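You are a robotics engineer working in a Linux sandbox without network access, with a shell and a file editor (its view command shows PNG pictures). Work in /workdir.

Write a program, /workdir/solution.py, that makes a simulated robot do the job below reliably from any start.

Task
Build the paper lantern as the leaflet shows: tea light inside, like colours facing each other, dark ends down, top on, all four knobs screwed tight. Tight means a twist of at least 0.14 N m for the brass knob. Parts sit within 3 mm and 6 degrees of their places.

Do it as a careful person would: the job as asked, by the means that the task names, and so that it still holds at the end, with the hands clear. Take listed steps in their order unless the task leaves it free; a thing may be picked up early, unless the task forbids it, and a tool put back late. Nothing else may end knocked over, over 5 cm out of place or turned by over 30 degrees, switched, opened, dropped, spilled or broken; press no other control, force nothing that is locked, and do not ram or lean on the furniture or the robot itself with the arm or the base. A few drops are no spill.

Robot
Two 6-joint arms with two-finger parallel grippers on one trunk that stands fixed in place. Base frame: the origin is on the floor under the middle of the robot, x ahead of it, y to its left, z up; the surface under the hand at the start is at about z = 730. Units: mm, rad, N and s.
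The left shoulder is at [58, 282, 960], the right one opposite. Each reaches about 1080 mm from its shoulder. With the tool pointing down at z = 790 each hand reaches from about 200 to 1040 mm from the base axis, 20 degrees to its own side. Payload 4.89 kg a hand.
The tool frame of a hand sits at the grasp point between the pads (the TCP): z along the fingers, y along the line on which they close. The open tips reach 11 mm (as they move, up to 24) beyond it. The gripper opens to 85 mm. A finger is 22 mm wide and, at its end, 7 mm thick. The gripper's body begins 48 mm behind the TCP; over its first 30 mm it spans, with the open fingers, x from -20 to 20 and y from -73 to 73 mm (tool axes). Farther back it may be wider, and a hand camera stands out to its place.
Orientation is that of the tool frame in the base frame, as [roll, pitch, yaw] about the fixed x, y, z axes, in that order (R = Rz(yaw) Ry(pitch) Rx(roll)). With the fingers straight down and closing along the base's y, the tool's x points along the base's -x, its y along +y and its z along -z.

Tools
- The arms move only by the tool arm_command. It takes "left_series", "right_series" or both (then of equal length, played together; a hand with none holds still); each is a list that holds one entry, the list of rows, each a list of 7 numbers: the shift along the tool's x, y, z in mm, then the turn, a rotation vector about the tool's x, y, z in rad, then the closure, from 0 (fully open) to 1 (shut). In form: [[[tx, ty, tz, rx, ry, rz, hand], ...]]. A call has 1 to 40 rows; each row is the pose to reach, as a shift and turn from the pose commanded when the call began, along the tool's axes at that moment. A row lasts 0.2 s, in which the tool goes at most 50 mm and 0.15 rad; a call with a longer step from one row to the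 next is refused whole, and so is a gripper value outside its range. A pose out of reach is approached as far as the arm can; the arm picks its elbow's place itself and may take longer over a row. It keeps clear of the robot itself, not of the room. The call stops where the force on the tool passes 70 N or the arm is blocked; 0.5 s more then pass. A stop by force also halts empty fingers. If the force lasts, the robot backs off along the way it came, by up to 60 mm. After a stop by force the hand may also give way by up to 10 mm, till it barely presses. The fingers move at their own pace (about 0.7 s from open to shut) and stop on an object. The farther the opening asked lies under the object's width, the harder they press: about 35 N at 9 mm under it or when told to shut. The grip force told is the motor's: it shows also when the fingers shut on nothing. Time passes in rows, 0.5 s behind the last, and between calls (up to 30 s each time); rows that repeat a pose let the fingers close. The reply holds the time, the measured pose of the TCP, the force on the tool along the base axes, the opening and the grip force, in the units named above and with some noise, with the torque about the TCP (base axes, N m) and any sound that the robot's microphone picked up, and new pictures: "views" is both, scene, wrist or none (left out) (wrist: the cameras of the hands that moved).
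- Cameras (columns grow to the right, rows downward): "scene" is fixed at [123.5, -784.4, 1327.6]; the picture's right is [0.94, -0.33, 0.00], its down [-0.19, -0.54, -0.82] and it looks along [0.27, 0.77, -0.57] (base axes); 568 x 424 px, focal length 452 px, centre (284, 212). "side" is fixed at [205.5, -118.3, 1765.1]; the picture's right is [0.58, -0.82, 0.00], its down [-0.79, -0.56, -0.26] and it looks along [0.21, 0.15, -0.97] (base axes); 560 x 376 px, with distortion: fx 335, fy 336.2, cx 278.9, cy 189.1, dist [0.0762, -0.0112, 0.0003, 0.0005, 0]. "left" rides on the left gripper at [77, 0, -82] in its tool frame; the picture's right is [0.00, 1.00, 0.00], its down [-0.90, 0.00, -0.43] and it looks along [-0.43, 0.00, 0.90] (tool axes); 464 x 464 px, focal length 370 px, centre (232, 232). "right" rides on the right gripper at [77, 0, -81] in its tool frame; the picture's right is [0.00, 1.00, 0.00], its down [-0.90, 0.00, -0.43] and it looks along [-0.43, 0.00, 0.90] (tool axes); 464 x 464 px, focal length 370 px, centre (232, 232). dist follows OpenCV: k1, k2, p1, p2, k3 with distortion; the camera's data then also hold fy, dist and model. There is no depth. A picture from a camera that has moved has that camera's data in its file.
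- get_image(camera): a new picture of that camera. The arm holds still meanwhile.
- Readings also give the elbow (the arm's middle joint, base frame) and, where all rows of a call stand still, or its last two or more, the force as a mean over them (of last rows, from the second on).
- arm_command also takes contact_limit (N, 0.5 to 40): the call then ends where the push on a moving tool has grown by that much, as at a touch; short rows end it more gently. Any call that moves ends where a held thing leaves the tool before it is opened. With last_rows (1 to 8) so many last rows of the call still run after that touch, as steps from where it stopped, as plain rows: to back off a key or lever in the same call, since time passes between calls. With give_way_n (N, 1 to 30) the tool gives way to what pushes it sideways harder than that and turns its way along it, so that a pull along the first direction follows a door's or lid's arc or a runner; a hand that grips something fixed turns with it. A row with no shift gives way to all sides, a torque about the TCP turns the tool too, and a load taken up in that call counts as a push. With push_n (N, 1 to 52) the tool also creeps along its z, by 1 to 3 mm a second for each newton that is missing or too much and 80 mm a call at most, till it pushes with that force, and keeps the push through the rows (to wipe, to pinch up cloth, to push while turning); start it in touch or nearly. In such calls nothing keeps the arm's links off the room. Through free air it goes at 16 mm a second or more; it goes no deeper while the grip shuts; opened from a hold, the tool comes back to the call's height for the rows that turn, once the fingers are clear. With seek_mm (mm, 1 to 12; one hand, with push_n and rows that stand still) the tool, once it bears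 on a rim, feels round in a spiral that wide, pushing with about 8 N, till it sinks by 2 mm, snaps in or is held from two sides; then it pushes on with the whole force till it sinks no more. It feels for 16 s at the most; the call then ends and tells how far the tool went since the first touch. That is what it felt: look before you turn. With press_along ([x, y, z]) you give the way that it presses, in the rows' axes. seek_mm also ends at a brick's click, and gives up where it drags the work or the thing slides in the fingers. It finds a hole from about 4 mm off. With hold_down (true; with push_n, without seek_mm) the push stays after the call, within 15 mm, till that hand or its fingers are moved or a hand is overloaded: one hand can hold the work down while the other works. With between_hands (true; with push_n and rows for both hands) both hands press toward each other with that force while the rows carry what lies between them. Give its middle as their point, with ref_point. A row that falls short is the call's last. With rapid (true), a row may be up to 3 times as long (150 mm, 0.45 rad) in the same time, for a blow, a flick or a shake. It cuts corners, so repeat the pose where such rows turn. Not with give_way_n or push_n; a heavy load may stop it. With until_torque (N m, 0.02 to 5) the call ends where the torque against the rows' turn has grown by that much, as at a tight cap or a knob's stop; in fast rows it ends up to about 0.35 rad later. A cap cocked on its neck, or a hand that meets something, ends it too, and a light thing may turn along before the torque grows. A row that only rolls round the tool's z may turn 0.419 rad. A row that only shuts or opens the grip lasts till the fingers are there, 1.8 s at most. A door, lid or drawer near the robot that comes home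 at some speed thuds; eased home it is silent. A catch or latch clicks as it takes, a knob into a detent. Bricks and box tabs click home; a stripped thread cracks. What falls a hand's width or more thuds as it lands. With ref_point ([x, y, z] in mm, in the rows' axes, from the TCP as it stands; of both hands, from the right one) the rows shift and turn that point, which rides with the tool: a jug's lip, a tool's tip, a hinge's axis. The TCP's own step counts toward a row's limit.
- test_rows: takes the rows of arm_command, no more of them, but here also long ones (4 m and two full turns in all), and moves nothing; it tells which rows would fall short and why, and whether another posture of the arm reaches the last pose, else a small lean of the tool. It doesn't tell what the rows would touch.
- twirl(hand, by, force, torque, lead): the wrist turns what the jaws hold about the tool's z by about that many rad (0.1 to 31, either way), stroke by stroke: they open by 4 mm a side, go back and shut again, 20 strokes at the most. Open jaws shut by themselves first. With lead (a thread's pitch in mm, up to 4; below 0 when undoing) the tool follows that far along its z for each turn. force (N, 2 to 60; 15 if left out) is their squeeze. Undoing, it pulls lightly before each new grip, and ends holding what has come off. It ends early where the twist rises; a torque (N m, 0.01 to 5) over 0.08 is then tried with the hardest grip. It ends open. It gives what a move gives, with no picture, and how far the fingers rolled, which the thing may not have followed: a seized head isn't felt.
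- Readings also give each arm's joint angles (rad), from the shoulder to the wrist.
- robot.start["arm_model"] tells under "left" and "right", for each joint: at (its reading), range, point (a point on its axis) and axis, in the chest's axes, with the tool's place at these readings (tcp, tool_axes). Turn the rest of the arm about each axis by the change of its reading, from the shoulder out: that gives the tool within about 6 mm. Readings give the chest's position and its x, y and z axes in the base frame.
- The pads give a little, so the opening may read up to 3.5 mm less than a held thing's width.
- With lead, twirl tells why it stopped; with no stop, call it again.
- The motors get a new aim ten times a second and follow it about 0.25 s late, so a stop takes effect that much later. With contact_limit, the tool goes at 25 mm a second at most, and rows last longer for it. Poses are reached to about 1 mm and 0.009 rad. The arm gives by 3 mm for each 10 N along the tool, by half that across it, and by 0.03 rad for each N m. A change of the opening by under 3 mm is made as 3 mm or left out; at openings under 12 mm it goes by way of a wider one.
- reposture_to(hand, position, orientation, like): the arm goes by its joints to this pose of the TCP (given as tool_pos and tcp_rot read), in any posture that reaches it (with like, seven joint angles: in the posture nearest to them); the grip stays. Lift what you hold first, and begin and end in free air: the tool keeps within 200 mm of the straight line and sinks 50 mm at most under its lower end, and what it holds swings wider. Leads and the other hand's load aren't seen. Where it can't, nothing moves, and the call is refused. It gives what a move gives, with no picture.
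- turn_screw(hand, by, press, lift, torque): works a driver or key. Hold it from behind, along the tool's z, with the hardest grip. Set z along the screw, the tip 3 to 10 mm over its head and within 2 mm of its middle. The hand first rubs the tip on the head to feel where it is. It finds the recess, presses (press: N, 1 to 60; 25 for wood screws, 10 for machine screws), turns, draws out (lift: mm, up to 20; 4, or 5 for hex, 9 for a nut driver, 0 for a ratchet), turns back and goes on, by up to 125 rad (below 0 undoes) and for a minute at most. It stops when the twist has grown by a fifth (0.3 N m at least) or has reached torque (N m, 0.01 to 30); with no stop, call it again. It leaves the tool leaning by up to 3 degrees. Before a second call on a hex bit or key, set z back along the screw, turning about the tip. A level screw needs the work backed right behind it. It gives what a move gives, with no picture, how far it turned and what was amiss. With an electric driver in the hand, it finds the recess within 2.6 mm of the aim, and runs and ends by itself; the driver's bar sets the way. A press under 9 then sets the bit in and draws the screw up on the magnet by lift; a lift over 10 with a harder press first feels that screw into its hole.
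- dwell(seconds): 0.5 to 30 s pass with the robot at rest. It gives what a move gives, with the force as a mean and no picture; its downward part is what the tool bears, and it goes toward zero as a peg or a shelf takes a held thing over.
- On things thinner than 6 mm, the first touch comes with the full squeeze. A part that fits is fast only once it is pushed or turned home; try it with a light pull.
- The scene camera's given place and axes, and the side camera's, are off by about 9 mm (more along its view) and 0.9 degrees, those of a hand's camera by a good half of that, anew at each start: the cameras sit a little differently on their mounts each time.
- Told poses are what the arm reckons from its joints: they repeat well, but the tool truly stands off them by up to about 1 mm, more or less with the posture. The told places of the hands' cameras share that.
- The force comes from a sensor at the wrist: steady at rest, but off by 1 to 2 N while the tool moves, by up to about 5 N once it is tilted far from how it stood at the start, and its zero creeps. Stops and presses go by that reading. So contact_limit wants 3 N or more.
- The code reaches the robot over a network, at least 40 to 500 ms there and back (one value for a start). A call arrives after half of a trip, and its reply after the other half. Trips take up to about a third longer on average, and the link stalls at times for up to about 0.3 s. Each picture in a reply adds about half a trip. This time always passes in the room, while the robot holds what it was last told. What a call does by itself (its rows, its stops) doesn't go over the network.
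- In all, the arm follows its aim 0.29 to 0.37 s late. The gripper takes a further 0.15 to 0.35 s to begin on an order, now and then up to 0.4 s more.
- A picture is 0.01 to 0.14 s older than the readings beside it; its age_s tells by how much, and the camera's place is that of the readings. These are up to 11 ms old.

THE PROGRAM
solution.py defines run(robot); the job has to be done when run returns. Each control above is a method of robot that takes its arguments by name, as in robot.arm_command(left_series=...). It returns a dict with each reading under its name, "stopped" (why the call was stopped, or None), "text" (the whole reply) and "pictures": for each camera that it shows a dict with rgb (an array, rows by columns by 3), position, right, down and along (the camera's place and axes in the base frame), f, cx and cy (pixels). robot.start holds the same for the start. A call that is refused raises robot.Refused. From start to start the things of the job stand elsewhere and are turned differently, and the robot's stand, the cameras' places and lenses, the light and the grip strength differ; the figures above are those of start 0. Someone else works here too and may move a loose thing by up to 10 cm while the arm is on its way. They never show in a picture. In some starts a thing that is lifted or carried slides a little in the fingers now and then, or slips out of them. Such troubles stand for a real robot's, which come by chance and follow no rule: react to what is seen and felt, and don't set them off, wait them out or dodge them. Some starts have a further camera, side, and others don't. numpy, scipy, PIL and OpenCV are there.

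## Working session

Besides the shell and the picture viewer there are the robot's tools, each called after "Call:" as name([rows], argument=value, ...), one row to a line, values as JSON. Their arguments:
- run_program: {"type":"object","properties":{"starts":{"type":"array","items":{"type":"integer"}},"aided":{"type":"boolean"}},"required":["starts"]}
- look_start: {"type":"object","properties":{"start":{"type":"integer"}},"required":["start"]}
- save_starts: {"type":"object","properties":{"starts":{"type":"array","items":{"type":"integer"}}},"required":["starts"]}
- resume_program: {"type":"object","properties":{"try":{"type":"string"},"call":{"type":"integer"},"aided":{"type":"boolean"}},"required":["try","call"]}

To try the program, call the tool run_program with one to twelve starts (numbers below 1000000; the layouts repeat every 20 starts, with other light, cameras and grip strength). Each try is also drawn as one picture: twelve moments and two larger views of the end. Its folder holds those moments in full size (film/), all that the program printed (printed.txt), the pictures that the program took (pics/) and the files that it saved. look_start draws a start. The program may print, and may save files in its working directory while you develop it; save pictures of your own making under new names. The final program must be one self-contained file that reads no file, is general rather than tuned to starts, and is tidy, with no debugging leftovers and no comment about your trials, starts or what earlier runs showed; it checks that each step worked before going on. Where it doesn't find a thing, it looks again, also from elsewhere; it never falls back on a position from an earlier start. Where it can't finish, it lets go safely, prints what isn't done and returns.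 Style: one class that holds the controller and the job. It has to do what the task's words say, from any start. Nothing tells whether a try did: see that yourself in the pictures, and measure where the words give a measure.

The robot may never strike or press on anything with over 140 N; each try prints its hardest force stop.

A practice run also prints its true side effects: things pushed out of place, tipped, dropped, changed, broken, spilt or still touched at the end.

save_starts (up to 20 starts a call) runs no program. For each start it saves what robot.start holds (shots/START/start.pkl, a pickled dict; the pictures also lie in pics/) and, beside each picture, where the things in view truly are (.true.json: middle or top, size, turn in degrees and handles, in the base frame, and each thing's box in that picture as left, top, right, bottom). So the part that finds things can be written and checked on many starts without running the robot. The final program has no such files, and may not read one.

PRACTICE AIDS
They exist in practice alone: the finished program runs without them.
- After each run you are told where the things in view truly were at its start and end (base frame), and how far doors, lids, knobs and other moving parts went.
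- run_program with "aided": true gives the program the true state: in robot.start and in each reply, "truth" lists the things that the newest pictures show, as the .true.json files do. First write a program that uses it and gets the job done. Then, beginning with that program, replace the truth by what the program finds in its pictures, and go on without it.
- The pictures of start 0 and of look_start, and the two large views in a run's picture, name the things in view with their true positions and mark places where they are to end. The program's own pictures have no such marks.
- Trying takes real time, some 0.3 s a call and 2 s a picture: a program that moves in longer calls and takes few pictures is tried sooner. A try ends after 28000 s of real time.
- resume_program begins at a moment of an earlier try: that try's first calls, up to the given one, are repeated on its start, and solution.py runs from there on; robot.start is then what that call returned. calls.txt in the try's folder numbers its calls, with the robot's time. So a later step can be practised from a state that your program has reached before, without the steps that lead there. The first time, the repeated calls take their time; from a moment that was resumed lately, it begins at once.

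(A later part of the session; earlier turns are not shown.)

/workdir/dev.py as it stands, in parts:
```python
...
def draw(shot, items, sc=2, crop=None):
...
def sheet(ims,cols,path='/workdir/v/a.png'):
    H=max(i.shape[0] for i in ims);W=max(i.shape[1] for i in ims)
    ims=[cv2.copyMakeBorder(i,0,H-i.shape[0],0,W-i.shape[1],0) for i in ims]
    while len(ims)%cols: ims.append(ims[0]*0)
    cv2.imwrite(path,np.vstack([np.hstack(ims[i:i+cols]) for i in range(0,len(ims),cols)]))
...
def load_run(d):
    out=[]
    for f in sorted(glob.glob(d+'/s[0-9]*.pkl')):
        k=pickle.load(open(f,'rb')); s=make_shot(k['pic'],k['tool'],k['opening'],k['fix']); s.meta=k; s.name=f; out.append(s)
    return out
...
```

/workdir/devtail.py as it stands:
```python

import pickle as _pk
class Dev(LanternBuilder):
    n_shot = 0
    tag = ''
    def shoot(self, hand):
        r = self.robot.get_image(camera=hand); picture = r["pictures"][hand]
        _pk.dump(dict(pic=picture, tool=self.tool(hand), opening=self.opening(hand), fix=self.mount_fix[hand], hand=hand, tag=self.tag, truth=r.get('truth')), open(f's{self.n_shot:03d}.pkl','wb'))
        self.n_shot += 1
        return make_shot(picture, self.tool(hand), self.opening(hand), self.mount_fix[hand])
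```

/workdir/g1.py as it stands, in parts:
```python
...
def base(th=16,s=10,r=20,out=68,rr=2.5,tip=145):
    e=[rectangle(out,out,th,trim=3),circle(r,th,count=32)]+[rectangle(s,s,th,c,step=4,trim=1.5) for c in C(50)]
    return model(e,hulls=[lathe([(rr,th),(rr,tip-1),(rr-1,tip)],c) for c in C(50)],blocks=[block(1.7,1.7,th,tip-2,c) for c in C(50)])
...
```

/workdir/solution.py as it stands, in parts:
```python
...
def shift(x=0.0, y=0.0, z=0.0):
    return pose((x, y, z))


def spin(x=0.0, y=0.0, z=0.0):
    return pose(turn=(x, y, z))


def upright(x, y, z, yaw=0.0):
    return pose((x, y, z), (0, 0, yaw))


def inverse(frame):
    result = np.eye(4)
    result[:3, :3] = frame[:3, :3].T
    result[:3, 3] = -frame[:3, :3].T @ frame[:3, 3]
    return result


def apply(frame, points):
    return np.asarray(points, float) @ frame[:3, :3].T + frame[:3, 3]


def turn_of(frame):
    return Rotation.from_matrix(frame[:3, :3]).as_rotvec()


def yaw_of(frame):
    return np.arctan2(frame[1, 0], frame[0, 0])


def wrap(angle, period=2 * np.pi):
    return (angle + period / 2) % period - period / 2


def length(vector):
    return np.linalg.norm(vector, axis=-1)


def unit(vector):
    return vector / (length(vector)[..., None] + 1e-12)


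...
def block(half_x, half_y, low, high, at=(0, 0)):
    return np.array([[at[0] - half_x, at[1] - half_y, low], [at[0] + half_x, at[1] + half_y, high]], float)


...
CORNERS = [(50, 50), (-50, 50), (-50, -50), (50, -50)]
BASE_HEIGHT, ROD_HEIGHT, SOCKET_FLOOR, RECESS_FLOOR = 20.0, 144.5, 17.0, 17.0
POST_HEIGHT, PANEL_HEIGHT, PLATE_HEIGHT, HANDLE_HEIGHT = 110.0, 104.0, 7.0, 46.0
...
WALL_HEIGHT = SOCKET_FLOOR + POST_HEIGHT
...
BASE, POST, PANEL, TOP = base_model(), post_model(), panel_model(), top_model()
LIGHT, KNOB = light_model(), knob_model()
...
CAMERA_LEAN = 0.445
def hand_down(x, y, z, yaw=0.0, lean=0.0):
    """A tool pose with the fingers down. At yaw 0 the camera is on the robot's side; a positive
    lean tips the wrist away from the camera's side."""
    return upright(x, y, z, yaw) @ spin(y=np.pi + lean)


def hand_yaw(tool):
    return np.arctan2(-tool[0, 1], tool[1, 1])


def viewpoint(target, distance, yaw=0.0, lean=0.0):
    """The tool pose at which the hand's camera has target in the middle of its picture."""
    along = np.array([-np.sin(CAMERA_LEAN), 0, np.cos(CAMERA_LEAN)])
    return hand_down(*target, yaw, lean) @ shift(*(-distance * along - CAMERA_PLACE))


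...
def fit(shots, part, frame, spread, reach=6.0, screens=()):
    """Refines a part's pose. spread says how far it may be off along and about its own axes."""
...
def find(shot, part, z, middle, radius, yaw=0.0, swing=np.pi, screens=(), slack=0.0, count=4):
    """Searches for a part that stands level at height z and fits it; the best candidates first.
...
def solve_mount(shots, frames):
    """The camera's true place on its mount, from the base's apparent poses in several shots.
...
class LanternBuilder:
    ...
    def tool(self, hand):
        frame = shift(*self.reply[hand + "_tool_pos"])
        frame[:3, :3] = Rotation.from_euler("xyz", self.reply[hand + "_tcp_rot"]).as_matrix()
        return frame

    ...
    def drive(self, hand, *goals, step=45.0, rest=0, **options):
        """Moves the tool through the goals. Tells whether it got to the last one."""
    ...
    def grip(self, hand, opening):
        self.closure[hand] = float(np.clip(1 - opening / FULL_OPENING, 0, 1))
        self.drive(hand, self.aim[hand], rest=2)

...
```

```bash
cd /workdir && ls runs/007_start1 | head -60; tail -n +151 runs/007_start1/printed.txt | cut -c1-330 | tail -50
```

```text
calls.txt
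film
film.png
pics
printed.txt
s000.pkl
s001.pkl
s002.pkl
s003.pkl
s004.pkl
s005.pkl
s006.pkl
s007.pkl
s008.pkl
s009.pkl
s010.pkl
s011.pkl
s012.pkl
s013.pkl
s014.pkl
s015.pkl
s016.pkl
s017.pkl
s018.pkl
s019.pkl
s020.pkl
s021.pkl
s022.pkl
s023.pkl
s024.pkl
s025.pkl
s026.pkl
s027.pkl
s028.pkl
s029.pkl
s030.pkl
s031.pkl
s032.pkl
s033.pkl
s034.pkl
s035.pkl
s036.pkl
s037.pkl
s038.pkl
s039.pkl
s040.pkl
s041.pkl
s042.pkl
s043.pkl
s044.pkl
s045.pkl
s046.pkl
s047.pkl
s048.pkl
s049.pkl
s050.pkl
s051.pkl
s052.pkl
s053.pkl
s054.pkl
    slide 14.8 t 622.2 [435.   -0.8 922.6] F [1.3, 4.0, 0.0] [0.15, -0.02, -0.03] w 13.5 44.9 stopped in row 2 (left hand): the force on the tool changed by as much as was asked; the c []
    seat 15.0 t 623.8 [435.1  -0.5 922.8] F [-0.5, 4.1, 0.5] [0.15, -0.02, -0.01] w 13.5 45.0 stopped in row 4 (left hand): the force on the tool changed by as much as was asked; the c []
    open t 626.1 [435.1  -1.  922.9] F [0.06, 1.22, 0.52] [-0.05, 0.03, -0.01] w 30.4 0.0  []
  look knob [ 367.48 -159.5   737.8 ] 0.0 1.0
  look knob [ 367.66 -159.45  737.8 ] 0.0 0.8905567
    down t 643.1 [ 368.1 -159.4  764.6] F [-0.3, 0.0, 0.8] [-0.01, -0.01, 0.0] w 38.9 0.0  []
    grip t 645.2 [ 368.  -159.4  764.7] F [-0.49, -0.21, 0.41] [0.01, -0.04, 0.01] w 20.8 44.7  []
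    lift t 647.9 [ 367.5 -160.   804.4] F [-0.3, -0.2, -0.5] [0.02, -0.02, 0.02] w 20.8 45.0  []
  held knob [ 0.51 -0.19 -0.16] [] 0.84615386 [0.31 0.13 0.38]
  top [ 0.24  0.62 -2.14 -0.  ] 0.15661247 [434.24  -1.52 855.26]
    touch 7.9 t 659.3 [481.9 -52.2 909.9] F [0.4, 4.0, 0.5] [0.06, -0.01, -0.03] w 20.8 45.3 stopped in row 4 (right hand): the force on the tool changed by as much as was asked; the  []
    twirl 7.7 t 681.5 [477.6 -63.9 909.7] F [0.13, -0.17, 0.4] [0.0, -0.02, 0.02] w 0.0 36.5 the grip shut on nothing ['heard: thud', 'fingers rolled: 2.094', 'strokes: 2']
{'stopped': 'the grip shut on nothing', 't': 681.5, 'heard': 'thud', 'fingers rolled': 2.094, 'strokes': 2, 'pictures': {}}
    open t 683.9 [477.6 -63.9 909.7] F [0.18, -0.15, 0.37] [-0.04, 0.04, 0.01] w 30.7 0.0  []
  look knob [ 388.47 -396.34  729.79] 0.0 1.0
  look knob [ 389.01 -396.45  729.8 ] 0.0 0.75942475
    down t 695.4 [ 388.5 -396.4  757. ] F [-0.5, -0.3, 0.7] [0.04, -0.06, 0.01] w 38.9 0.1  []
    grip t 697.3 [ 388.6 -396.5  756.9] F [-0.54, -0.27, 0.58] [-0.03, -0.07, 0.01] w 20.8 44.6  []
    lift t 699.8 [ 388.9 -396.5  796.5] F [-0.3, -0.1, 0.3] [0.01, -0.04, 0.0] w 20.8 45.0  []
  held knob [-0.16 -0.24 -0.2 ] [] 0.86203784 [0.33 0.14 0.39]
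  top [1.21 0.29 1.74 0.  ] 0.1776088 [434.48  -2.75 857.  ]
    touch 7.6 t 710.4 [484.7  44.9 909.8] F [0.2, -0.4, 1.2] [0.02, 0.02, 0.0] w 20.8 44.9 stopped in row 4 (right hand): the force on the tool changed by as much as was asked; the  []
    twirl 8.3 t 732.6 [484.4  44.3 910.5] F [-0.45, -0.53, 1.44] [0.02, -0.06, 0.01] w 0.0 35.7 the grip shut on nothing ['fingers rolled: 2.094', 'strokes: 2']
    open t 735.0 [484.6  44.1 911. ] F [-0.26, -0.36, 2.4] [0.05, -0.03, 0.0] w 30.7 0.0  []
  look knob [ 297.21 -231.36  729.79] 0.0 1.0
  look knob [ 297.43 -231.01  729.79] 0.0 0.9285714
    down t 746.3 [ 297.3 -231.8  757.2] F [-0.1, -0.3, 0.6] [0.03, 0.0, 0.04] w 38.9 0.0  []
    grip t 748.4 [ 298.1 -231.   757.2] F [-0.25, -0.36, 0.46] [0.05, -0.03, 0.03] w 20.8 44.8  []
    lift t 751.1 [ 297.2 -231.5  797.1] F [-0.3, -0.4, -1.1] [0.06, -0.02, -0.01] w 20.8 44.2  []
  held knob [ 0.15 -0.15 -0.17] [] 0.974359 [0.3  0.11 0.36]
  top [-0.73 -0.1   0.71 -0.  ] 0.25857446 [434.41  -2.01 857.71]
    touch -0.4 t 759.1 [387.   50.4 902.1] F [-0.3, -0.1, 0.5] [0.01, -0.03, 0.02] w 20.8 45.1 stopped in row 7 (right hand): the force on the tool changed by as much as was asked; the  []
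    twirl -3.0 t 779.5 [387.2  50.4 899.5] F [-0.44, -0.42, 0.29] [0.04, -0.09, 0.0] w 0.0 36.0 the grip shut on nothing ['fingers rolled: 1.92', 'strokes: 2']
    open t 781.8 [387.2  50.3 899.5] F [-0.41, -0.43, 0.32] [0.04, -0.05, 0.0] w 30.7 0.1  []
  look knob [ 490.37 -396.5   729.79] 0.0 1.0
  look knob [ 490.49 -396.67  729.8 ] 0.0 0.8458301
    down t 793.5 [ 490.3 -396.7  756.3] F [-0.5, -0.3, 0.1] [0.06, -0.07, 0.01] w 38.9 0.0  []
    grip t 795.6 [ 490.3 -396.8  756.4] F [-0.55, -0.51, 0.9] [0.06, -0.07, 0.01] w 20.8 45.3  []
    lift t 798.3 [ 490.  -396.6  796. ] F [-0.6, -0.8, -0.2] [0.12, -0.09, 0.0] w 20.8 45.2  []
  held knob [-0.   -0.4  -0.02] [] 0.80441487 [0.35 0.15 0.4 ]
  top [ 1.34  0.34  1.54 -0.01] 0.20004001 [434.69  -3.37 859.25]
    touch -0.0 t 807.1 [382.  -50.7 901.5] F [-0.8, 0.1, 0.3] [0.0, -0.11, 0.02] w 20.8 44.6 stopped in row 8 (right hand): the force on the tool changed by as much as was asked; the  []
    twirl -2.4 t 828.3 [382.  -50.6 899.1] F [-0.59, -0.51, 1.01] [-0.01, -0.13, 0.01] w 0.0 36.1 the grip shut on nothing ['heard: thud', 'fingers rolled: 2.094', 'strokes: 2']
    open t 830.8 [382.  -50.6 899.1] F [-0.75, -0.37, 0.6] [0.03, -0.12, 0.01] w 30.7 0.0  []
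```

View /workdir/runs/007_start1/film.png

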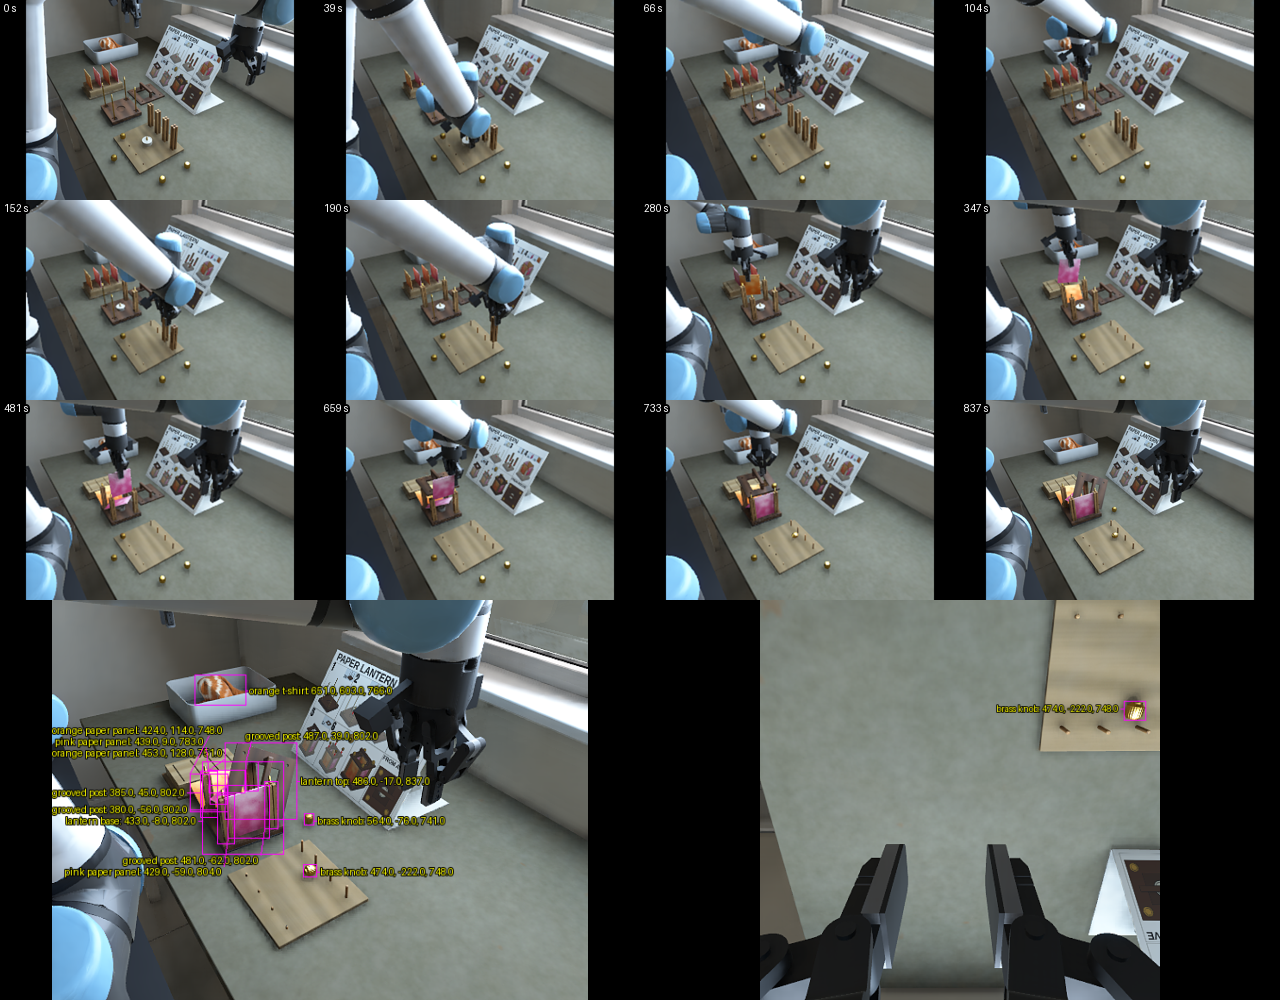

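```bash
cd /workdir && cat > g6.py <<'E'
from dev import *
S=load_run('runs/007_start1')
for i,s in enumerate(S): print(i,s.meta['tag'],end='; ')
idx=[i for i,s in enumerate(S) if s.meta['tag']=='held panel']
ims=[draw(S[i],[],1.5) for i in (idx[1],idx[3])]+[draw(S[idx[1]-1],[],1.5), draw(S[0],[],1.5)]
sheet(ims,2)
E
python3 g6.py
```

```text
0 ; 1 ; 2 ; 3 ; 4 ; 5 ; 6 ; 7 look light; 8 look light; 9 held light; 10 look post; 11 look post; 12 held post; 13 look post; 14 look post; 15 held post; 16 look post; 17 look post; 18 held post; 19 look post; 20 look post; 21 held post; 22 held post; 23 held post; 24 held post; 25 held post; 26 held post; 27 held post; 28 held post; 29 look panel; 30 look panel; 31 held panel; 32 look panel; 33 look panel; 34 held panel; 35 look panel; 36 look panel; 37 held panel; 38 look panel; 39 look panel; 40 held panel; 41 walls; 42 look top; 43 look top; 44 held top; 45 look knob; 46 look knob; 47 held knob; 48 held knob; 49 held knob; 50 look knob; 51 look knob; 52 held knob; 53 held knob; 54 held knob; 55 look knob; 56 look knob; 57 held knob; 58 held knob; 59 held knob; 60 look knob; 61 look knob; 62 held knob; 63 held knob; 64 held knob; 
```

View /workdir/v/a.png

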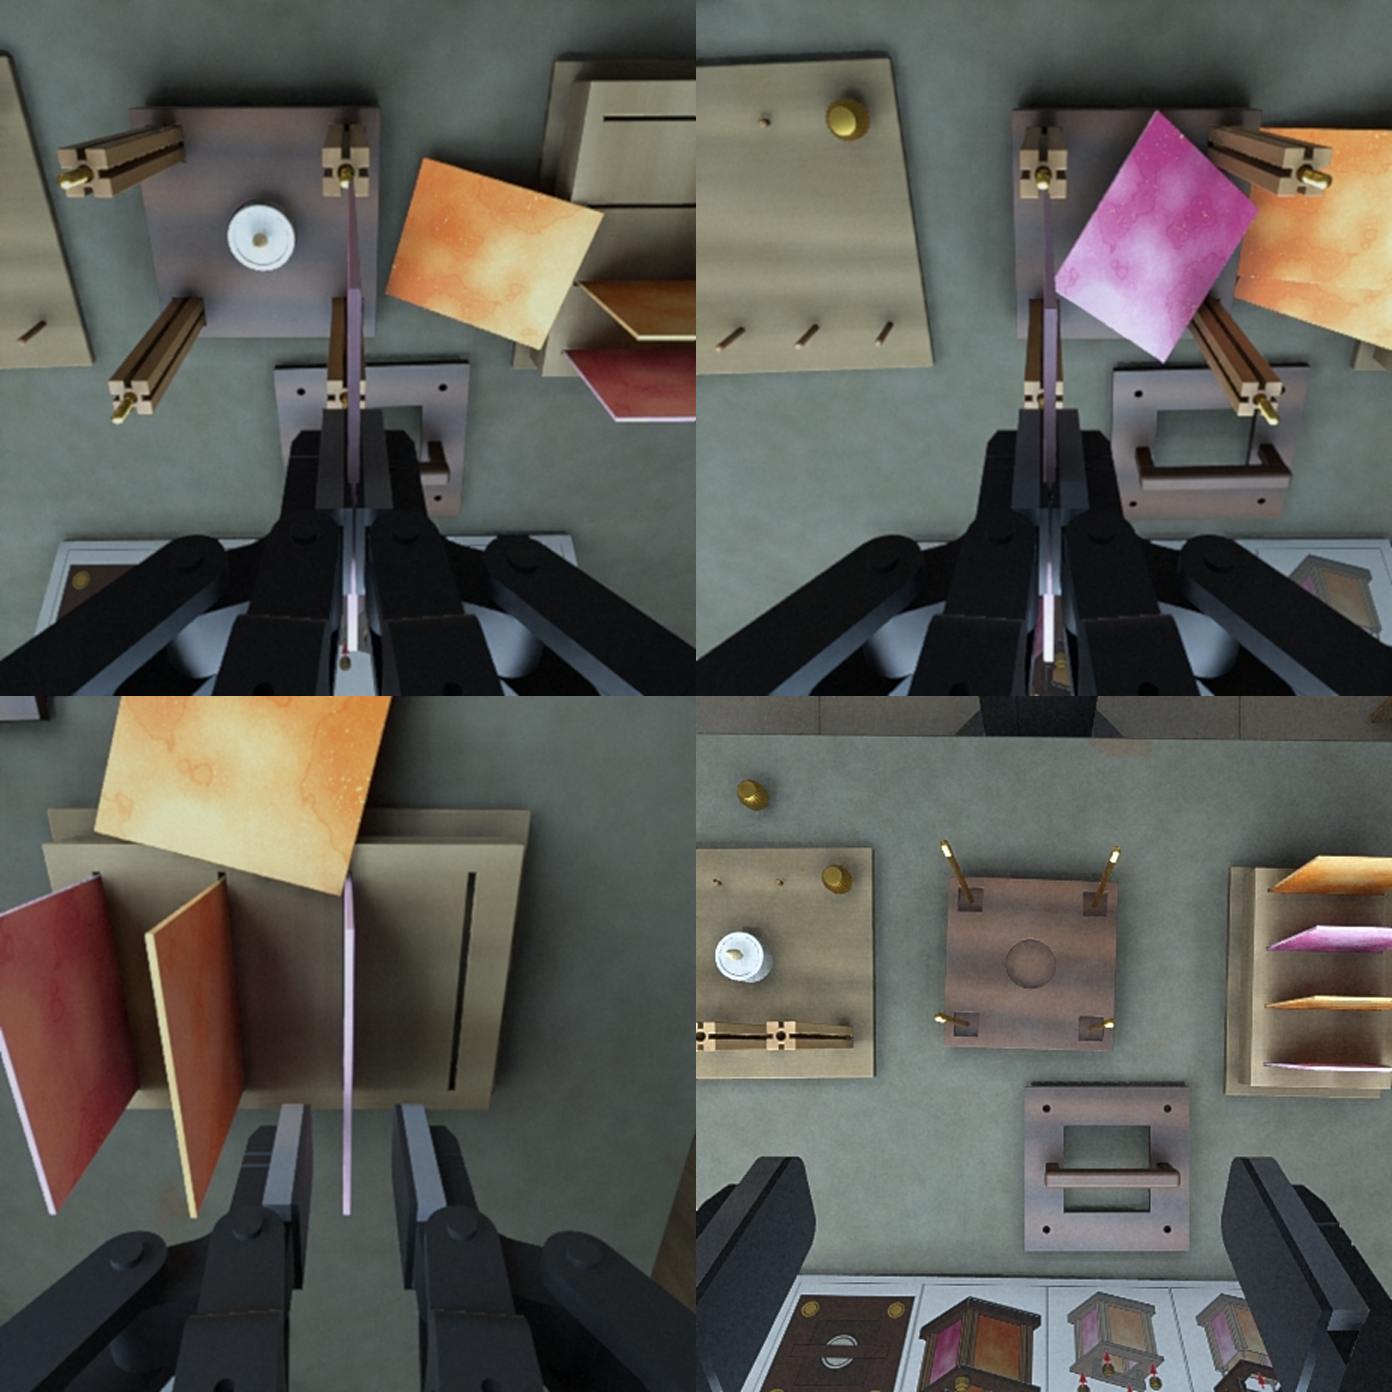

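```bash
cd /workdir && cat > ex6.py <<'E'

np.set_printoptions(precision=2, suppress=True, linewidth=200)
PARK = {'left': hand_down(480, 450, 1080), 'right': hand_down(480, -450, 1080)}
class X(Dev):
    def travel(s, hand, goal, height=960):
        a = s.aim[hand]; z = max(height, a[2,3], goal[2,3])
        up, over = shift(z=z-a[2,3]) @ a, shift(z=z-goal[2,3]) @ goal
        mid = hand_down(*(up[:3,3]+over[:3,3])/2, (hand_yaw(up)+hand_yaw(over))/2)
        ways = [up, mid, over] if abs(hand_yaw(up)-hand_yaw(over)) > 2.5 else [up, over]
        ok = s.drive(hand, *ways, goal, rest=2)
        if not ok: s.st(hand, 'TRAVEL FAILED')
        return ok
    def st(s, hand, tag):
        r = s.reply
        print('   ', tag, 't', r['t'], s.tool(hand)[:3,3], 'F', r[hand+'_contact_force'], r[hand+'_torque'], 'w', r[hand+'_grip_width'], (r['stopped'] or '')[:70], [l for l in r['text'].split('\n') if not l.startswith(('left','right','chest','t:','stopped'))] or '')
    def calib(s, hand):
        s.travel(hand, viewpoint((500,0,730), 470, 0, CAMERA_LEAN)); sv = s.shoot(hand)
        B = find(sv, BASE, 730, sv.camera[:3,3], 300, slack=1)[0].frame
        s.top = find(sv, TOP, 730, sv.camera[:3,3], 300, slack=1)[0].frame
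        sh=[]; fr=[]
        for yaw, lean, off in ((0,0.445,(0,0,0)),(1.5,0,(0,0,0)),(0,0,(0,70,0)),(0,-0.3,(0,0,0)),(0,0,(0,-70,0)),(-1.5,0,(0,0,0))):
            s.drive(hand, viewpoint(B[:3,3]+(0,0,50)+off, 290, yaw, lean), rest=2); sh.append(s.shoot(hand))
            fr.append(find(sh[-1], BASE, 730, B[:3,3], 25, yaw_of(B), 0.08, slack=1, count=2)[0].frame)
        s.mount_fix[hand], s.base, sup = solve_mount(sh, fr); s.table = s.base[2,3]
        s.bases[hand] = s.base
        print(hand, 'base', s.base[:3,3], np.degrees(yaw_of(s.base)), np.array(sup))
    def settle(s, hand, goal, point=(0,0,0), tol=0.3):
        errs=[]
        for k in range(5):
            err = apply(goal, point) - apply(s.tool(hand), point); e = inverse(s.tool(hand)) @ goal
            errs.append((round(float(length(err[:2])),2), round(1000*float(length(turn_of(e))),1)))
            if length(err[:2]) < tol and length(turn_of(e)) < 0.005 or k==4: break
            a = s.aim[hand] @ e
            s.drive(hand, shift(z=3) @ a, a, step=1.5, rest=1, contact_limit=3)
        print('      settle', errs)
    def take(s, hand, part, guess, z, grip_z, w, height=960, tagn=''):
        yaw = yaw_of(guess); s.closure[hand] = 1-(w+18)/85
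        f = guess
        for h in (max(930-z, grip_z+45), grip_z+45):
            s.travel(hand, hand_down(f[0,3], f[1,3], z+h, yaw), 0 if f is not guess else height); s.tag='look '+tagn; sh = s.shoot(hand)
            scr = [(shift(*f[:2,3], z), [block(70,70,0,28)])] if part is PANEL else ()
            r = find(sh, part, z, f[:3,3], 12, yaw, 0.12, scr)[0]; f = r.frame
            if part.period > .1: yaw = yaw_of(f)
            print('  look', tagn, f[:3,3], np.degrees(yaw), r.support)
        g = hand_down(f[0,3], f[1,3], z+grip_z, yaw)
        s.drive(hand, shift(z=30) @ g); s.drive(hand, g, step=5, contact_limit=5); s.st(hand,'down')
        s.grip(hand, 0); s.st(hand,'grip'); held = inverse(s.tool(hand)) @ upright(*f[:3,3], yaw)
        s.drive(hand, shift(z=40) @ s.aim[hand], step=5, contact_limit=8); s.st(hand,'lift')
        return held
    def inhand(s, hand, sh, part, held, tagn):
        sp = {'post':[2,.4,2,.004,.02,.005],'panel':[2,.4,.5,.005,.02,.005],'top':[2,.5,2,.01,.02,.005]}.get(tagn,[2,.3,.5,0,0,0])
        r = fit([sh], part, sh.tool @ held, sp, 5.5)
        print('  held', tagn, r.values[:3], r.values[3:]*1000, r.support, r.sigma[:3])
        return inverse(sh.tool) @ r.frame
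    def rebase(s, hand, sh, scr):
        r = fit([sh], BASE, s.base, [2,2,0,0,0,.02], 3.5, scr); s.base = r.frame
        print('  base', r.values[:2], r.values[2]*1000, r.support, r.count)
    def insert(s, hand, seat, entry, point):
        s.drive(hand, shift(z=entry+4) @ seat, step=15, rest=1)
        for off in [(0,0)]+[(r*np.cos(a), r*np.sin(a)) for r in (.8,1.5) for a in np.arange(6)*np.pi/3]:
            g = shift(*off) @ seat
            s.settle(hand, shift(z=entry+4) @ g, point)
            ok = s.drive(hand, shift(z=-min(9,entry+2)) @ s.aim[hand], step=1, contact_limit=3); s.st(hand, f'entry {np.array(off)} {s.tool(hand)[2,3]-seat[2,3]:.1f}')
            if ok or entry < 5: break
            s.drive(hand, shift(z=seat[2,3]+entry+4-s.aim[hand][2,3]) @ s.aim[hand])
        else: raise RuntimeError('no entry')
        s.slide(hand, seat)
    def slide(s, hand, seat):
        for k in range(4):
            d = s.aim[hand][2,3]-seat[2,3]
            if d > 8:
                ok = s.drive(hand, shift(z=7) @ seat, step=4, contact_limit=5); s.st(hand, f'slide {s.tool(hand)[2,3]-seat[2,3]:.1f}')
        d = s.aim[hand][2,3]-seat[2,3]
        ok = s.drive(hand, shift(z=-5-d) @ s.aim[hand], step=1, contact_limit=4); s.st(hand, f'seat {s.tool(hand)[2,3]-seat[2,3]:.1f}')
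    def release(s, hand, w):
        s.grip(hand, w+10); s.st(hand,'open'); s.drive(hand, shift(z=30) @ s.aim[hand], step=10)
    def save(s, name):
        _pk.dump({k:v for k,v in vars(s).items() if k not in ('robot','reply')}, open(name+'.pkl','wb')); print('SAVE', name, s.reply['t'])
    def panel(c, h, g, side, scr):
        held = c.take(h, PANEL, g, c.table+7.4, 104, 2, tagn='panel')
        def place():
            p = c.base @ spin(z=side*np.pi/2) @ shift(y=50)
            return p @ spin(z=wrap(hand_yaw(p@inverse(held))+.4, np.pi)-.4-hand_yaw(p@inverse(held)))
        p = place(); inward = unit(c.base[:3,3]-p[:3,3])
        c.travel(h, shift(*25*inward) @ p @ shift(z=ROD_HEIGHT+8) @ inverse(held), 1000); c.tag='held panel'; sh=c.shoot(h); held=c.inhand(h,sh,PANEL,held,'panel'); 
        hs=[(sh.tool@held,[block(45,2,0,104)])]; c.rebase(h,sh,scr+hs); p=place(); gr=[]
        for x in (50,-50):
            r = fit([sh], POST, p @ shift(x,0,SOCKET_FLOOR), [.7,.7,.5,.003,.003,.05], 3.5, [q for q in scr if length(q[0][:2,3]-apply(p,(x,0,0))[:2])>5]+hs+[(p@shift(x), [block(2.6,2.6,127,145)])]); print('  post', x, r.values[:3], r.values[3:]*1000, r.support, r.count)
            gr.append(apply(r.frame, (-np.sign(x)*7.4,0,POST_HEIGHT)))
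        mid=(gr[0]+gr[1])/2; d=gr[0]-gr[1]
        mouth = upright(*mid[:2], c.table+WALL_HEIGHT, np.arctan2(d[1],d[0])); print('  mouth', (inverse(p)@mouth)[:3,3], 1000*yaw_of(inverse(p)@mouth), length(d))
        tilt = spin(y=0.045); ih=inverse(held); ys=np.zeros(2); pt=held[:3,3]; tries=[0,0]
        def at(z): return mouth @ upright(0, ys.mean(), z, (ys[0]-ys[1])/88) @ tilt @ ih
        def corners(): return apply(inverse(mouth)@c.tool(h)@held, [(44,0,0),(-44,0,0)])
        c.drive(h, at(5), step=15, rest=1)
        for k in range(16):
            c.settle(h, at(5), pt)
            ok = c.drive(h, shift(z=-11)@c.aim[h], step=1, contact_limit=3); cs=corners(); c.st(h, f'entry {ys} {cs.ravel()}')
            if ok: break
            w = int(cs[0,2] < -2); tries[w]+=1; ys[w] = (0,.6,-.6,1.2,-1.2,1.8,-1.8,0,.6,-.6,1.2,-1.2,0,0,0,0,0)[tries[w]]
            if w: ys[0]=cs[0,1]
            c.drive(h, at(5), step=3)
        else: raise RuntimeError('no entry')
        tilt=np.eye(4); ys=cs[:,1]
        c.drive(h, at(-10), step=1, contact_limit=5); c.st(h, 'level')
        c.slide(h, at(BASE_HEIGHT-WALL_HEIGHT)); c.release(h,4)
        scr.append((p, [block(42,2,0,125)]))

def run(robot):
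    c = X(robot); c.bases={}
    T = robot.start['truth']
    G = lambda n, per=np.pi/2: [upright(*t['centre'][:2], t['foot_top_z'][0], wrap(np.radians(t['yaw']), per)) for t in T if n in t['name']]
    c.drive('right', PARK['right']); c.calib('left'); c.travel('left', PARK['left']); h='right'
    c.calib(h); scr=[]
    held = c.take(h, LIGHT, G('tea')[0], c.table+7.4, 25, 38, tagn='light')
    c.travel(h, c.base @ shift(z=190) @ inverse(held)); c.tag='held light'; sh=c.shoot(h); held=c.inhand(h,sh,LIGHT,held,'light'); c.rebase(h,sh,[(sh.tool@held,[block(20,20,0,20)])])
    c.insert(h, c.base @ shift(z=RECESS_FLOOR) @ inverse(held), 3, held[:3,3]); c.release(h,38)
    for g, at in zip(G('post')[:4], [CORNERS[i] for i in (0,3,1,2)]):
        held = c.take(h, POST, g, c.table+7.4, 110, 18, tagn='post')
        c.travel(h, c.base @ shift(*at, ROD_HEIGHT+35) @ inverse(held), 1020); c.tag='held post'; sh=c.shoot(h); held=c.inhand(h,sh,POST,held,'post'); c.rebase(h,sh,scr+[(sh.tool@held,[block(9.5,9.5,0,110)])])
        c.insert(h, c.base @ shift(*at, SOCKET_FLOOR) @ inverse(held), ROD_HEIGHT-SOCKET_FLOOR, held[:3,3]); c.release(h,18)
        scr.append((c.base @ shift(*at, SOCKET_FLOOR), [block(10,10,0,110)]))
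    c.travel(h, PARK[h]); 
    h='left'; c.base = c.bases['left'] @ inverse(c.bases['right']) @ c.base; c.table=c.base[2,3]
    for k, g in enumerate(G('paper', np.pi)):
        c.panel(h, g, (3,0,1,2)[k], scr)
    c.travel(h, viewpoint(c.base[:3,3]+(0,0,80), 260, yaw_of(c.base))); c.tag='walls'; sh=c.shoot(h); c.rebase(h,sh,scr)
    c.save('walls')
    held = c.take(h, TOP, upright(*c.top[:3,3], wrap(yaw_of(c.top)+np.pi/2,np.pi)-np.pi/2), c.table, 50, 14, tagn='top')
    place = c.base @ spin(z=-np.pi/2)
    c.travel(h, place @ shift(30,0,ROD_HEIGHT+22) @ inverse(held), 1000); c.tag='held top'; sh=c.shoot(h); held=c.inhand(h,sh,TOP,held,'top'); c.rebase(h,sh,scr+[(sh.tool@held,[block(68,68,0,7)])])
    place = c.base @ spin(z=-np.pi/2)
    c.insert(h, place @ shift(z=WALL_HEIGHT) @ inverse(held), ROD_HEIGHT-WALL_HEIGHT, held[:3,3]); c.release(h,20)
    c.travel(h, PARK[h]); h='right'; c.lid = c.bases['right'] @ inverse(c.bases['left']) @ place @ shift(z=WALL_HEIGHT); c.table=c.bases[h][2,3]
    c.knobs=G('knob')
    c.travel(h, viewpoint(c.lid[:3,3], 260, 0)); c.tag='lid'; sh=c.shoot(h)
    r = fit([sh], TOP, c.lid, [3,3,2,0,0,.03], 5.5); c.lid=r.frame; print('  top', r.values, r.support, c.lid[:3,3])
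    c.save('lid')
E
cat src/[a-f]_*.py devtail.py ex6.py > solution.py; python3 -c "import ast;ast.parse(open('solution.py').read())"
```

```text
(no output)
```

Call:
run_program(starts=[1], aided=true)

```text
start 1: the program ran to its end; ended at 510 s after 231 calls; force stops 0; side effects: none; picture: runs/008_start1/film.png
truly, at the start (base frame, mm): lantern base middle [435.0, -3.0, 802.0], turned -92.0 degrees; battery tea light middle [431.0, -233.0, 756.0], turned -89.0 degrees; grooved post middle [495.0, -157.0, 793.0], turned -89.0 degrees; grooved post middle [496.0, -207.0, 793.0], turned -89.0 degrees; grooved post middle [496.0, -257.0, 793.0], turned -89.0 degrees; grooved post middle [497.0, -307.0, 793.0], turned -89.0 degrees; orange paper panel middle [379.0, 227.0, 790.0], turned -91.0 degrees; pink paper panel middle [424.0, 226.0, 790.0], turned -91.0 degrees; orange paper panel middle [469.0, 225.0, 790.0], turned -91.0 degrees; pink paper panel middle [514.0, 224.0, 790.0], turned -91.0 degrees; lantern top middle [602.0, 61.0, 753.0], turned -90.0 degrees; brass knob middle [368.0, -159.0, 749.0], turned -89.0 degrees; brass knob middle [389.0, -396.0, 741.0], turned -53.0 degrees; brass knob middle [298.0, -231.0, 741.0], turned 128.0 degrees; brass knob middle [491.0, -396.0, 741.0], turned 92.0 degrees; lantern leaflet middle [790.0, 11.0, 863.0], turned -91.0 degrees
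truly, at the end (base frame, mm): lantern base middle [435.0, -3.0, 802.0], turned -92.0 degrees; battery tea light middle [436.0, -3.0, 765.0], turned -91.0 degrees; grooved post middle [486.0, 46.0, 802.0], turned -92.0 degrees; grooved post middle [483.0, -54.0, 802.0], turned -90.0 degrees; grooved post middle [386.0, 49.0, 802.0], turned -92.0 degrees; grooved post middle [384.0, -52.0, 802.0], turned -92.0 degrees; orange paper panel middle [484.0, -3.0, 804.0], turned 88.0 degrees; pink paper panel middle [435.0, 47.0, 804.0], turned 178.0 degrees; orange paper panel middle [468.0, 225.0, 790.0], turned -91.0 degrees; pink paper panel middle [434.0, -53.0, 804.0], turned 179.0 degrees; lantern top middle [436.0, -2.0, 880.0], turned -92.0 degrees; brass knob middle [368.0, -159.0, 749.0], turned -89.0 degrees; brass knob middle [389.0, -396.0, 741.0], turned -53.0 degrees; brass knob middle [298.0, -231.0, 741.0], turned 128.0 degrees; brass knob middle [491.0, -396.0, 741.0], turned 92.0 degrees; panel holder middle [445.0, 225.0, 748.0], turned -91.0 degrees
 0.0] w 13.9  
  look panel [511.92 225.2  738.55] 88.90252482539579 0.97761196
  look panel [511.87 225.55 738.46] 88.7820832331169 1.0
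    down t 430.9 [511.8 225.4 842.2] F [-0.1, 0.1, 0.9] [0.01, 0.01, 0.0] w 20.1  
    grip t 433.0 [512.  225.3 842.3] F [0.7, -0.2, 0.8] [0.04, -0.06, 0.04] w 2.0  
    lift t 435.6 [511.6 225.5 882.4] F [0.1, 0.0, 0.1] [0.02, 0.02, -0.03] w 2.0  
  held panel [-1.38  0.55 -0.01] [-2.85 -0.15 -3.44] 0.75788224 [0.67 0.1  0.44]
  base [-0.46  0.91] 2.168051076339015 0.8050152 118.337234
  post 50 [-0.46 -0.03 -0.16] [-0.26 -1.05 12.52] 0.8614063 131.79517
  post -50 [ 0.23 -0.72  0.12] [ -0.32   2.31 -13.13] 0.92583466 146.28188
  mouth [ -0.04  -0.44 127.  ] 8.268487378545053 84.14231671241612
      settle [(0.29, 3.4)]
    entry [0. 0.] [ 43.67   0.11  -8.44 -44.23   0.25  -4.32] t 445.6 [438.5 -52.3 955.4] F [0.2, -0.3, 0.8] [0.06, 0.03, -0.02] w 2.0  
    level t 447.9 [434.1 -51.9 951.9] F [0.1, 0.2, 0.4] [0.0, 0.02, -0.02] w 2.0  
    slide 7.0 t 453.4 [434.1 -52.1 862. ] F [-0.1, -0.1, 0.8] [0.03, 0.0, 0.0] w 2.0  
    seat 1.4 t 455.7 [434.1 -52.3 856.4] F [0.3, -0.2, 1.3] [0.03, 0.06, 0.01] w 2.0 stopped in row 8 (left hand): the force on the tool changed by as much 
    open t 457.6 [434.1 -52.4 856.4] F [0.4, -0.3, 1.1] [0.05, 0.06, 0.01] w 13.9  
  base [ 0.83 -0.56] -0.8381401149388895 0.8692704 89.53485
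SAVE walls 461.5
  look top [601.46  62.46 731.05] -89.73734221803682 0.94175446
  look top [601.54  61.95 730.99] -89.70877706722133 0.9501291
    down t 472.8 [601.8  61.9 781.1] F [-0.5, 0.0, 0.9] [0.03, -0.05, 0.01] w 32.0  
    grip t 474.6 [601.8  62.  781.1] F [-0.1, 0.3, 0.4] [-0.02, -0.01, -0.01] w 13.9  
    lift t 477.1 [601.5  62.  820.7] F [0.3, 0.2, -0.4] [-0.01, 0.05, -0.02] w 13.9  
  held top [-0.04 -0.29 -0.07] [ 0.73  7.29 -0.8 ] 0.7599517 [0.07 0.05 0.15]
  base [-0.69  0.08] -6.1958901010094625 0.7867323 54.28453
      settle [(0.5, 2.1), (0.42, 2.1), (1.11, 2.1), (0.33, 7.1), (0.32, 2.1)]
    entry [0 0] 12.6 t 493.8 [435.1  -0.9 920.9] F [0.0, -0.3, 0.3] [0.06, 0.01, -0.01] w 13.9  
    slide 6.8 t 495.0 [435.3  -0.9 915.1] F [0.0, 0.0, 0.0] [0.02, 0.0, 0.01] w 13.9  
    seat 4.1 t 496.9 [435.4  -1.  912.4] F [0.3, -0.2, -0.2] [0.05, 0.04, 0.0] w 13.9 stopped in row 6 (left hand): the force on the tool changed by as much 
    open t 498.8 [435.4  -1.  912.3] F [0.2, -0.1, 0.8] [0.03, 0.03, -0.01] w 29.7  
  top [-0.36  0.55 -0.24 -0.  ] 0.8439182 [435.78  -3.05 857.74]
SAVE lid 509.2
```

```bash
cd /workdir && grep -n "look panel" runs/008_start1/printed.txt | head -1; awk '/look panel/{f=1} f' runs/008_start1/printed.txt | cut -c1-200 | head -75; grep -E "settle|base \[4" runs/008_start1/printed.txt | head -8
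```

```text
62:  look panel [378.06 227.64 738.51] 89.01849358421293 1.0
  look panel [378.06 227.64 738.51] 89.01849358421293 1.0
  look panel [378.07 227.88 738.53] 88.9108699633028 0.9917355
    down t 279.3 [378.4 227.6 842.8] F [-0.2, 0.0, 0.8] [0.04, -0.02, 0.01] w 20.1  
    grip t 281.3 [378.4 227.6 842.8] F [-0.2, 0.1, 0.8] [0.02, -0.01, 0.01] w 2.0  
    lift t 284.0 [378.3 227.7 882.9] F [-0.2, -0.1, -0.1] [0.04, -0.02, -0.03] w 2.0  
  held panel [-0.83 -0.16 -0.06] [ 6.41 -2.   -0.39] 0.8235294 [0.29 0.17 0.5 ]
  base [0.22 0.03] 1.3786382719051438 0.8783347 181.81528
  post 50 [-0.58 -0.16 -0.22] [-0.18 -1.91  6.31] 0.819835 157.40833
  post -50 [ 0.14 -0.38  0.08] [  0.13   1.66 -12.66] 0.94127214 199.5497
  mouth [ -0.24  -0.34 127.  ] 3.524875855528113 84.08838464023061
      settle [(0.2, 6.8), (0.66, 6.4), (1.3, 7.5), (0.77, 4.2), (0.75, 4.2)]
    entry [0. 0.] [ 43.92  -0.99  -7.75 -43.98  -0.7   -3.62] t 304.6 [483.9  -8.1 956.6] F [0.0, -0.1, 0.4] [0.03, -0.02, 0.01] w 2.0  
    level t 306.7 [483.9  -3.9 953.4] F [0.0, -0.4, 0.3] [0.07, -0.01, 0.0] w 2.0  
    slide 7.2 t 312.2 [483.6  -3.1 862.6] F [0.2, -0.2, 0.3] [0.06, -0.07, 0.02] w 2.0  
    seat 1.4 t 314.7 [483.6  -3.1 856.8] F [-0.3, -0.4, 1.2] [0.06, -0.07, 0.0] w 2.0 stopped in row 8 (left hand): the force on the tool changed by as much 
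    open t 316.6 [483.6  -3.1 856.8] F [-0.3, -0.2, 0.5] [0.05, -0.05, 0.0] w 13.9  
  look panel [422.95 227.18 738.54] 89.00114564763344 0.9925373
  look panel [422.84 227.08 738.46] 88.93293602238992 0.992126
    down t 331.1 [422.6 227.1 843. ] F [-0.4, 0.2, 0.8] [0.01, -0.06, -0.02] w 20.1  
    grip t 333.0 [422.8 227.2 843. ] F [1.0, 0.4, 0.7] [-0.04, -0.11, 0.06] w 2.0  
    lift t 335.7 [422.7 227.3 882.3] F [-0.3, 0.1, -0.1] [0.02, -0.03, -0.02] w 2.0  
  held panel [-0.8   0.77 -0.06] [-2.19 -0.46 -2.64] 0.75730383 [0.41 0.1  0.37]
  base [-0.32 -0.26] 0.19305338046073614 0.7889137 144.37122
  post 50 [-0.65  0.16 -0.17] [ 0.29 -1.22 -0.75] 0.9102564 142.0
  post -50 [0.51 0.24 0.08] [0.7  2.37 0.92] 0.91513944 192.17928
  mouth [ -0.01   0.15 127.  ] -0.5105382110559201 83.64224253521873
      settle [(0.27, 5.1), (0.72, 8.8), (0.62, 4.6), (0.62, 4.6), (0.77, 6.8)]
    entry [0. 0.] [ 43.75   0.95  -8.85 -44.14   0.69  -4.4 ] t 353.6 [441.7  48.  955.9] F [-0.5, -0.3, 0.5] [0.06, -0.08, -0.01] w 2.0  
    level t 355.7 [437.1  48.5 952.8] F [0.2, -0.1, 0.4] [0.02, 0.01, -0.02] w 2.0  
    slide 7.1 t 361.2 [436.9  48.6 862.8] F [-0.2, -0.2, 0.9] [0.06, -0.02, 0.01] w 2.0  
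    seat 1.2 t 364.1 [437.1  48.7 856.9] F [0.0, -0.2, 1.2] [0.02, -0.01, -0.01] w 2.0 stopped in row 10 (left hand): the force on the tool changed by as muc 
    open t 366.0 [435.8  48.6 856.9] F [0.2, 0.0, 0.9] [0.0, 0.03, -0.01] w 13.9  
  look panel [467.07 226.22 738.49] 88.71351747075447 0.9851852
  look panel [466.88 226.33 738.49] 88.78371786241817 0.9918699
    down t 377.9 [467.  226.5 843. ] F [-0.1, -0.1, 0.5] [0.03, -0.03, -0.01] w 20.1  
    grip t 379.8 [467.1 226.5 843.1] F [0.4, -0.1, 0.5] [0.03, -0.09, -0.03] w 2.0  
    lift t 382.5 [467.2 226.4 882.8] F [-0.1, 0.0, 0.0] [0.01, 0.0, -0.02] w 0.0 stopped in row 8 (left hand): the held thing left the tool; the comman 
  held panel [-0.5   0.38  0.  ] [-4.31 -2.31 -1.86] 0.107396215 [1.7  0.29 0.5 ]
  base [ 0.38 -0.09] -0.8958318570952781 0.8718029 153.43732
  post 50 [-0.17  0.54 -0.06] [ 0.08 -0.74  1.04] 0.79411316 158.02852
  post -50 [-0.37 -0.19  0.01] [-0.63  0.29 10.22] 0.9175799 163.32922
  mouth [ -0.29   0.24 127.  ] 6.621346367324569 85.29101731770312
      settle [(0.31, 2.7), (0.45, 6.0), (0.41, 3.5), (0.62, 7.6), (0.13, 6.5)]
    entry [0. 0.] [ 43.69  -0.83  -7.99 -44.23  -0.27  -4.15] t 403.6 [383.2  -5.1 956.5] F [-0.5, 0.3, 0.7] [-0.05, -0.07, -0.01] w 0.0  
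    level t 405.7 [382.7  -0.9 953.4] F [0.4, -0.1, 0.5] [0.04, 0.05, 0.0] w 0.0  
    slide 7.4 t 411.2 [382.8  -0.9 863.1] F [-0.4, -0.1, 0.4] [0.02, -0.04, -0.01] w 0.0  
    seat -4.5 t 414.5 [383.1  -0.7 851.2] F [-0.2, 0.2, 0.7] [0.0, -0.02, 0.0] w 0.0  
    open t 416.6 [383.1  -0.7 851.2] F [-0.2, 0.2, 0.8] [-0.01, -0.02, 0.0] w 13.9  
  look panel [511.92 225.2  738.55] 88.90252482539579 0.97761196
  look panel [511.87 225.55 738.46] 88.7820832331169 1.0
    down t 430.9 [511.8 225.4 842.2] F [-0.1, 0.1, 0.9] [0.01, 0.01, 0.0] w 20.1  
    grip t 433.0 [512.  225.3 842.3] F [0.7, -0.2, 0.8] [0.04, -0.06, 0.04] w 2.0  
    lift t 435.6 [511.6 225.5 882.4] F [0.1, 0.0, 0.1] [0.02, 0.02, -0.03] w 2.0  
  held panel [-1.38  0.55 -0.01] [-2.85 -0.15 -3.44] 0.75788224 [0.67 0.1  0.44]
  base [-0.46  0.91] 2.168051076339015 0.8050152 118.337234
  post 50 [-0.46 -0.03 -0.16] [-0.26 -1.05 12.52] 0.8614063 131.79517
  post -50 [ 0.23 -0.72  0.12] [ -0.32   2.31 -13.13] 0.92583466 146.28188
  mouth [ -0.04  -0.44 127.  ] 8.268487378545053 84.14231671241612
      settle [(0.29, 3.4)]
    entry [0. 0.] [ 43.67   0.11  -8.44 -44.23   0.25  -4.32] t 445.6 [438.5 -52.3 955.4] F [0.2, -0.3, 0.8] [0.06, 0.03, -0.02] w 2.0  
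    level t 447.9 [434.1 -51.9 951.9] F [0.1, 0.2, 0.4] [0.0, 0.02, -0.02] w 2.0  
    slide 7.0 t 453.4 [434.1 -52.1 862. ] F [-0.1, -0.1, 0.8] [0.03, 0.0, 0.0] w 2.0  
    seat 1.4 t 455.7 [434.1 -52.3 856.4] F [0.3, -0.2, 1.3] [0.03, 0.06, 0.01] w 2.0 stopped in row 8 (left hand): the force on the tool changed by as much 
    open t 457.6 [434.1 -52.4 856.4] F [0.4, -0.3, 1.1] [0.05, 0.06, 0.01] w 13.9  
  base [ 0.83 -0.56] -0.8381401149388895 0.8692704 89.53485
SAVE walls 461.5
  look top [601.46  62.46 731.05] -89.73734221803682 0.94175446
  look top [601.54  61.95 730.99] -89.70877706722133 0.9501291
    down t 472.8 [601.8  61.9 781.1] F [-0.5, 0.0, 0.9] [0.03, -0.05, 0.01] w 32.0  
    grip t 474.6 [601.8  62.  781.1] F [-0.1, 0.3, 0.4] [-0.02, -0.01, -0.01] w 13.9  
    lift t 477.1 [601.5  62.  820.7] F [0.3, 0.2, -0.4] [-0.01, 0.05, -0.02] w 13.9  
  held top [-0.04 -0.29 -0.07] [ 0.73  7.29 -0.8 ] 0.7599517 [0.07 0.05 0.15]
  base [-0.69  0.08] -6.1958901010094625 0.7867323 54.28453
      settle [(0.5, 2.1), (0.42, 2.1), (1.11, 2.1), (0.33, 7.1), (0.32, 2.1)]
    entry [0 0] 12.6 t 493.8 [435.1  -0.9 920.9] F [0.0, -0.3, 0.3] [0.06, 0.01, -0.01] w 13.9  
left base [434.46  -1.34 731.11] -1.6198508189884966 [0.97 0.96 0.97 0.96 0.96 0.95]
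right base [435.37  -3.52 730.98] -1.496224536440275 [0.99 0.98 0.98 0.97 0.97 0.95]
      settle [(0.43, 3.0), (0.4, 3.0), (0.34, 6.0), (0.85, 8.1), (0.8, 3.0)]
      settle [(0.43, 3.4), (0.36, 3.4), (0.43, 6.0), (0.89, 7.7), (0.68, 3.4)]
      settle [(0.31, 5.4), (0.23, 4.1)]
      settle [(0.43, 3.4), (0.43, 5.8), (0.31, 3.4), (0.31, 3.4), (1.3, 10.2)]
      settle [(0.34, 5.2), (0.55, 8.2), (0.93, 7.1), (0.22, 4.8)]
      settle [(0.2, 6.8), (0.66, 6.4), (1.3, 7.5), (0.77, 4.2), (0.75, 4.2)]
```

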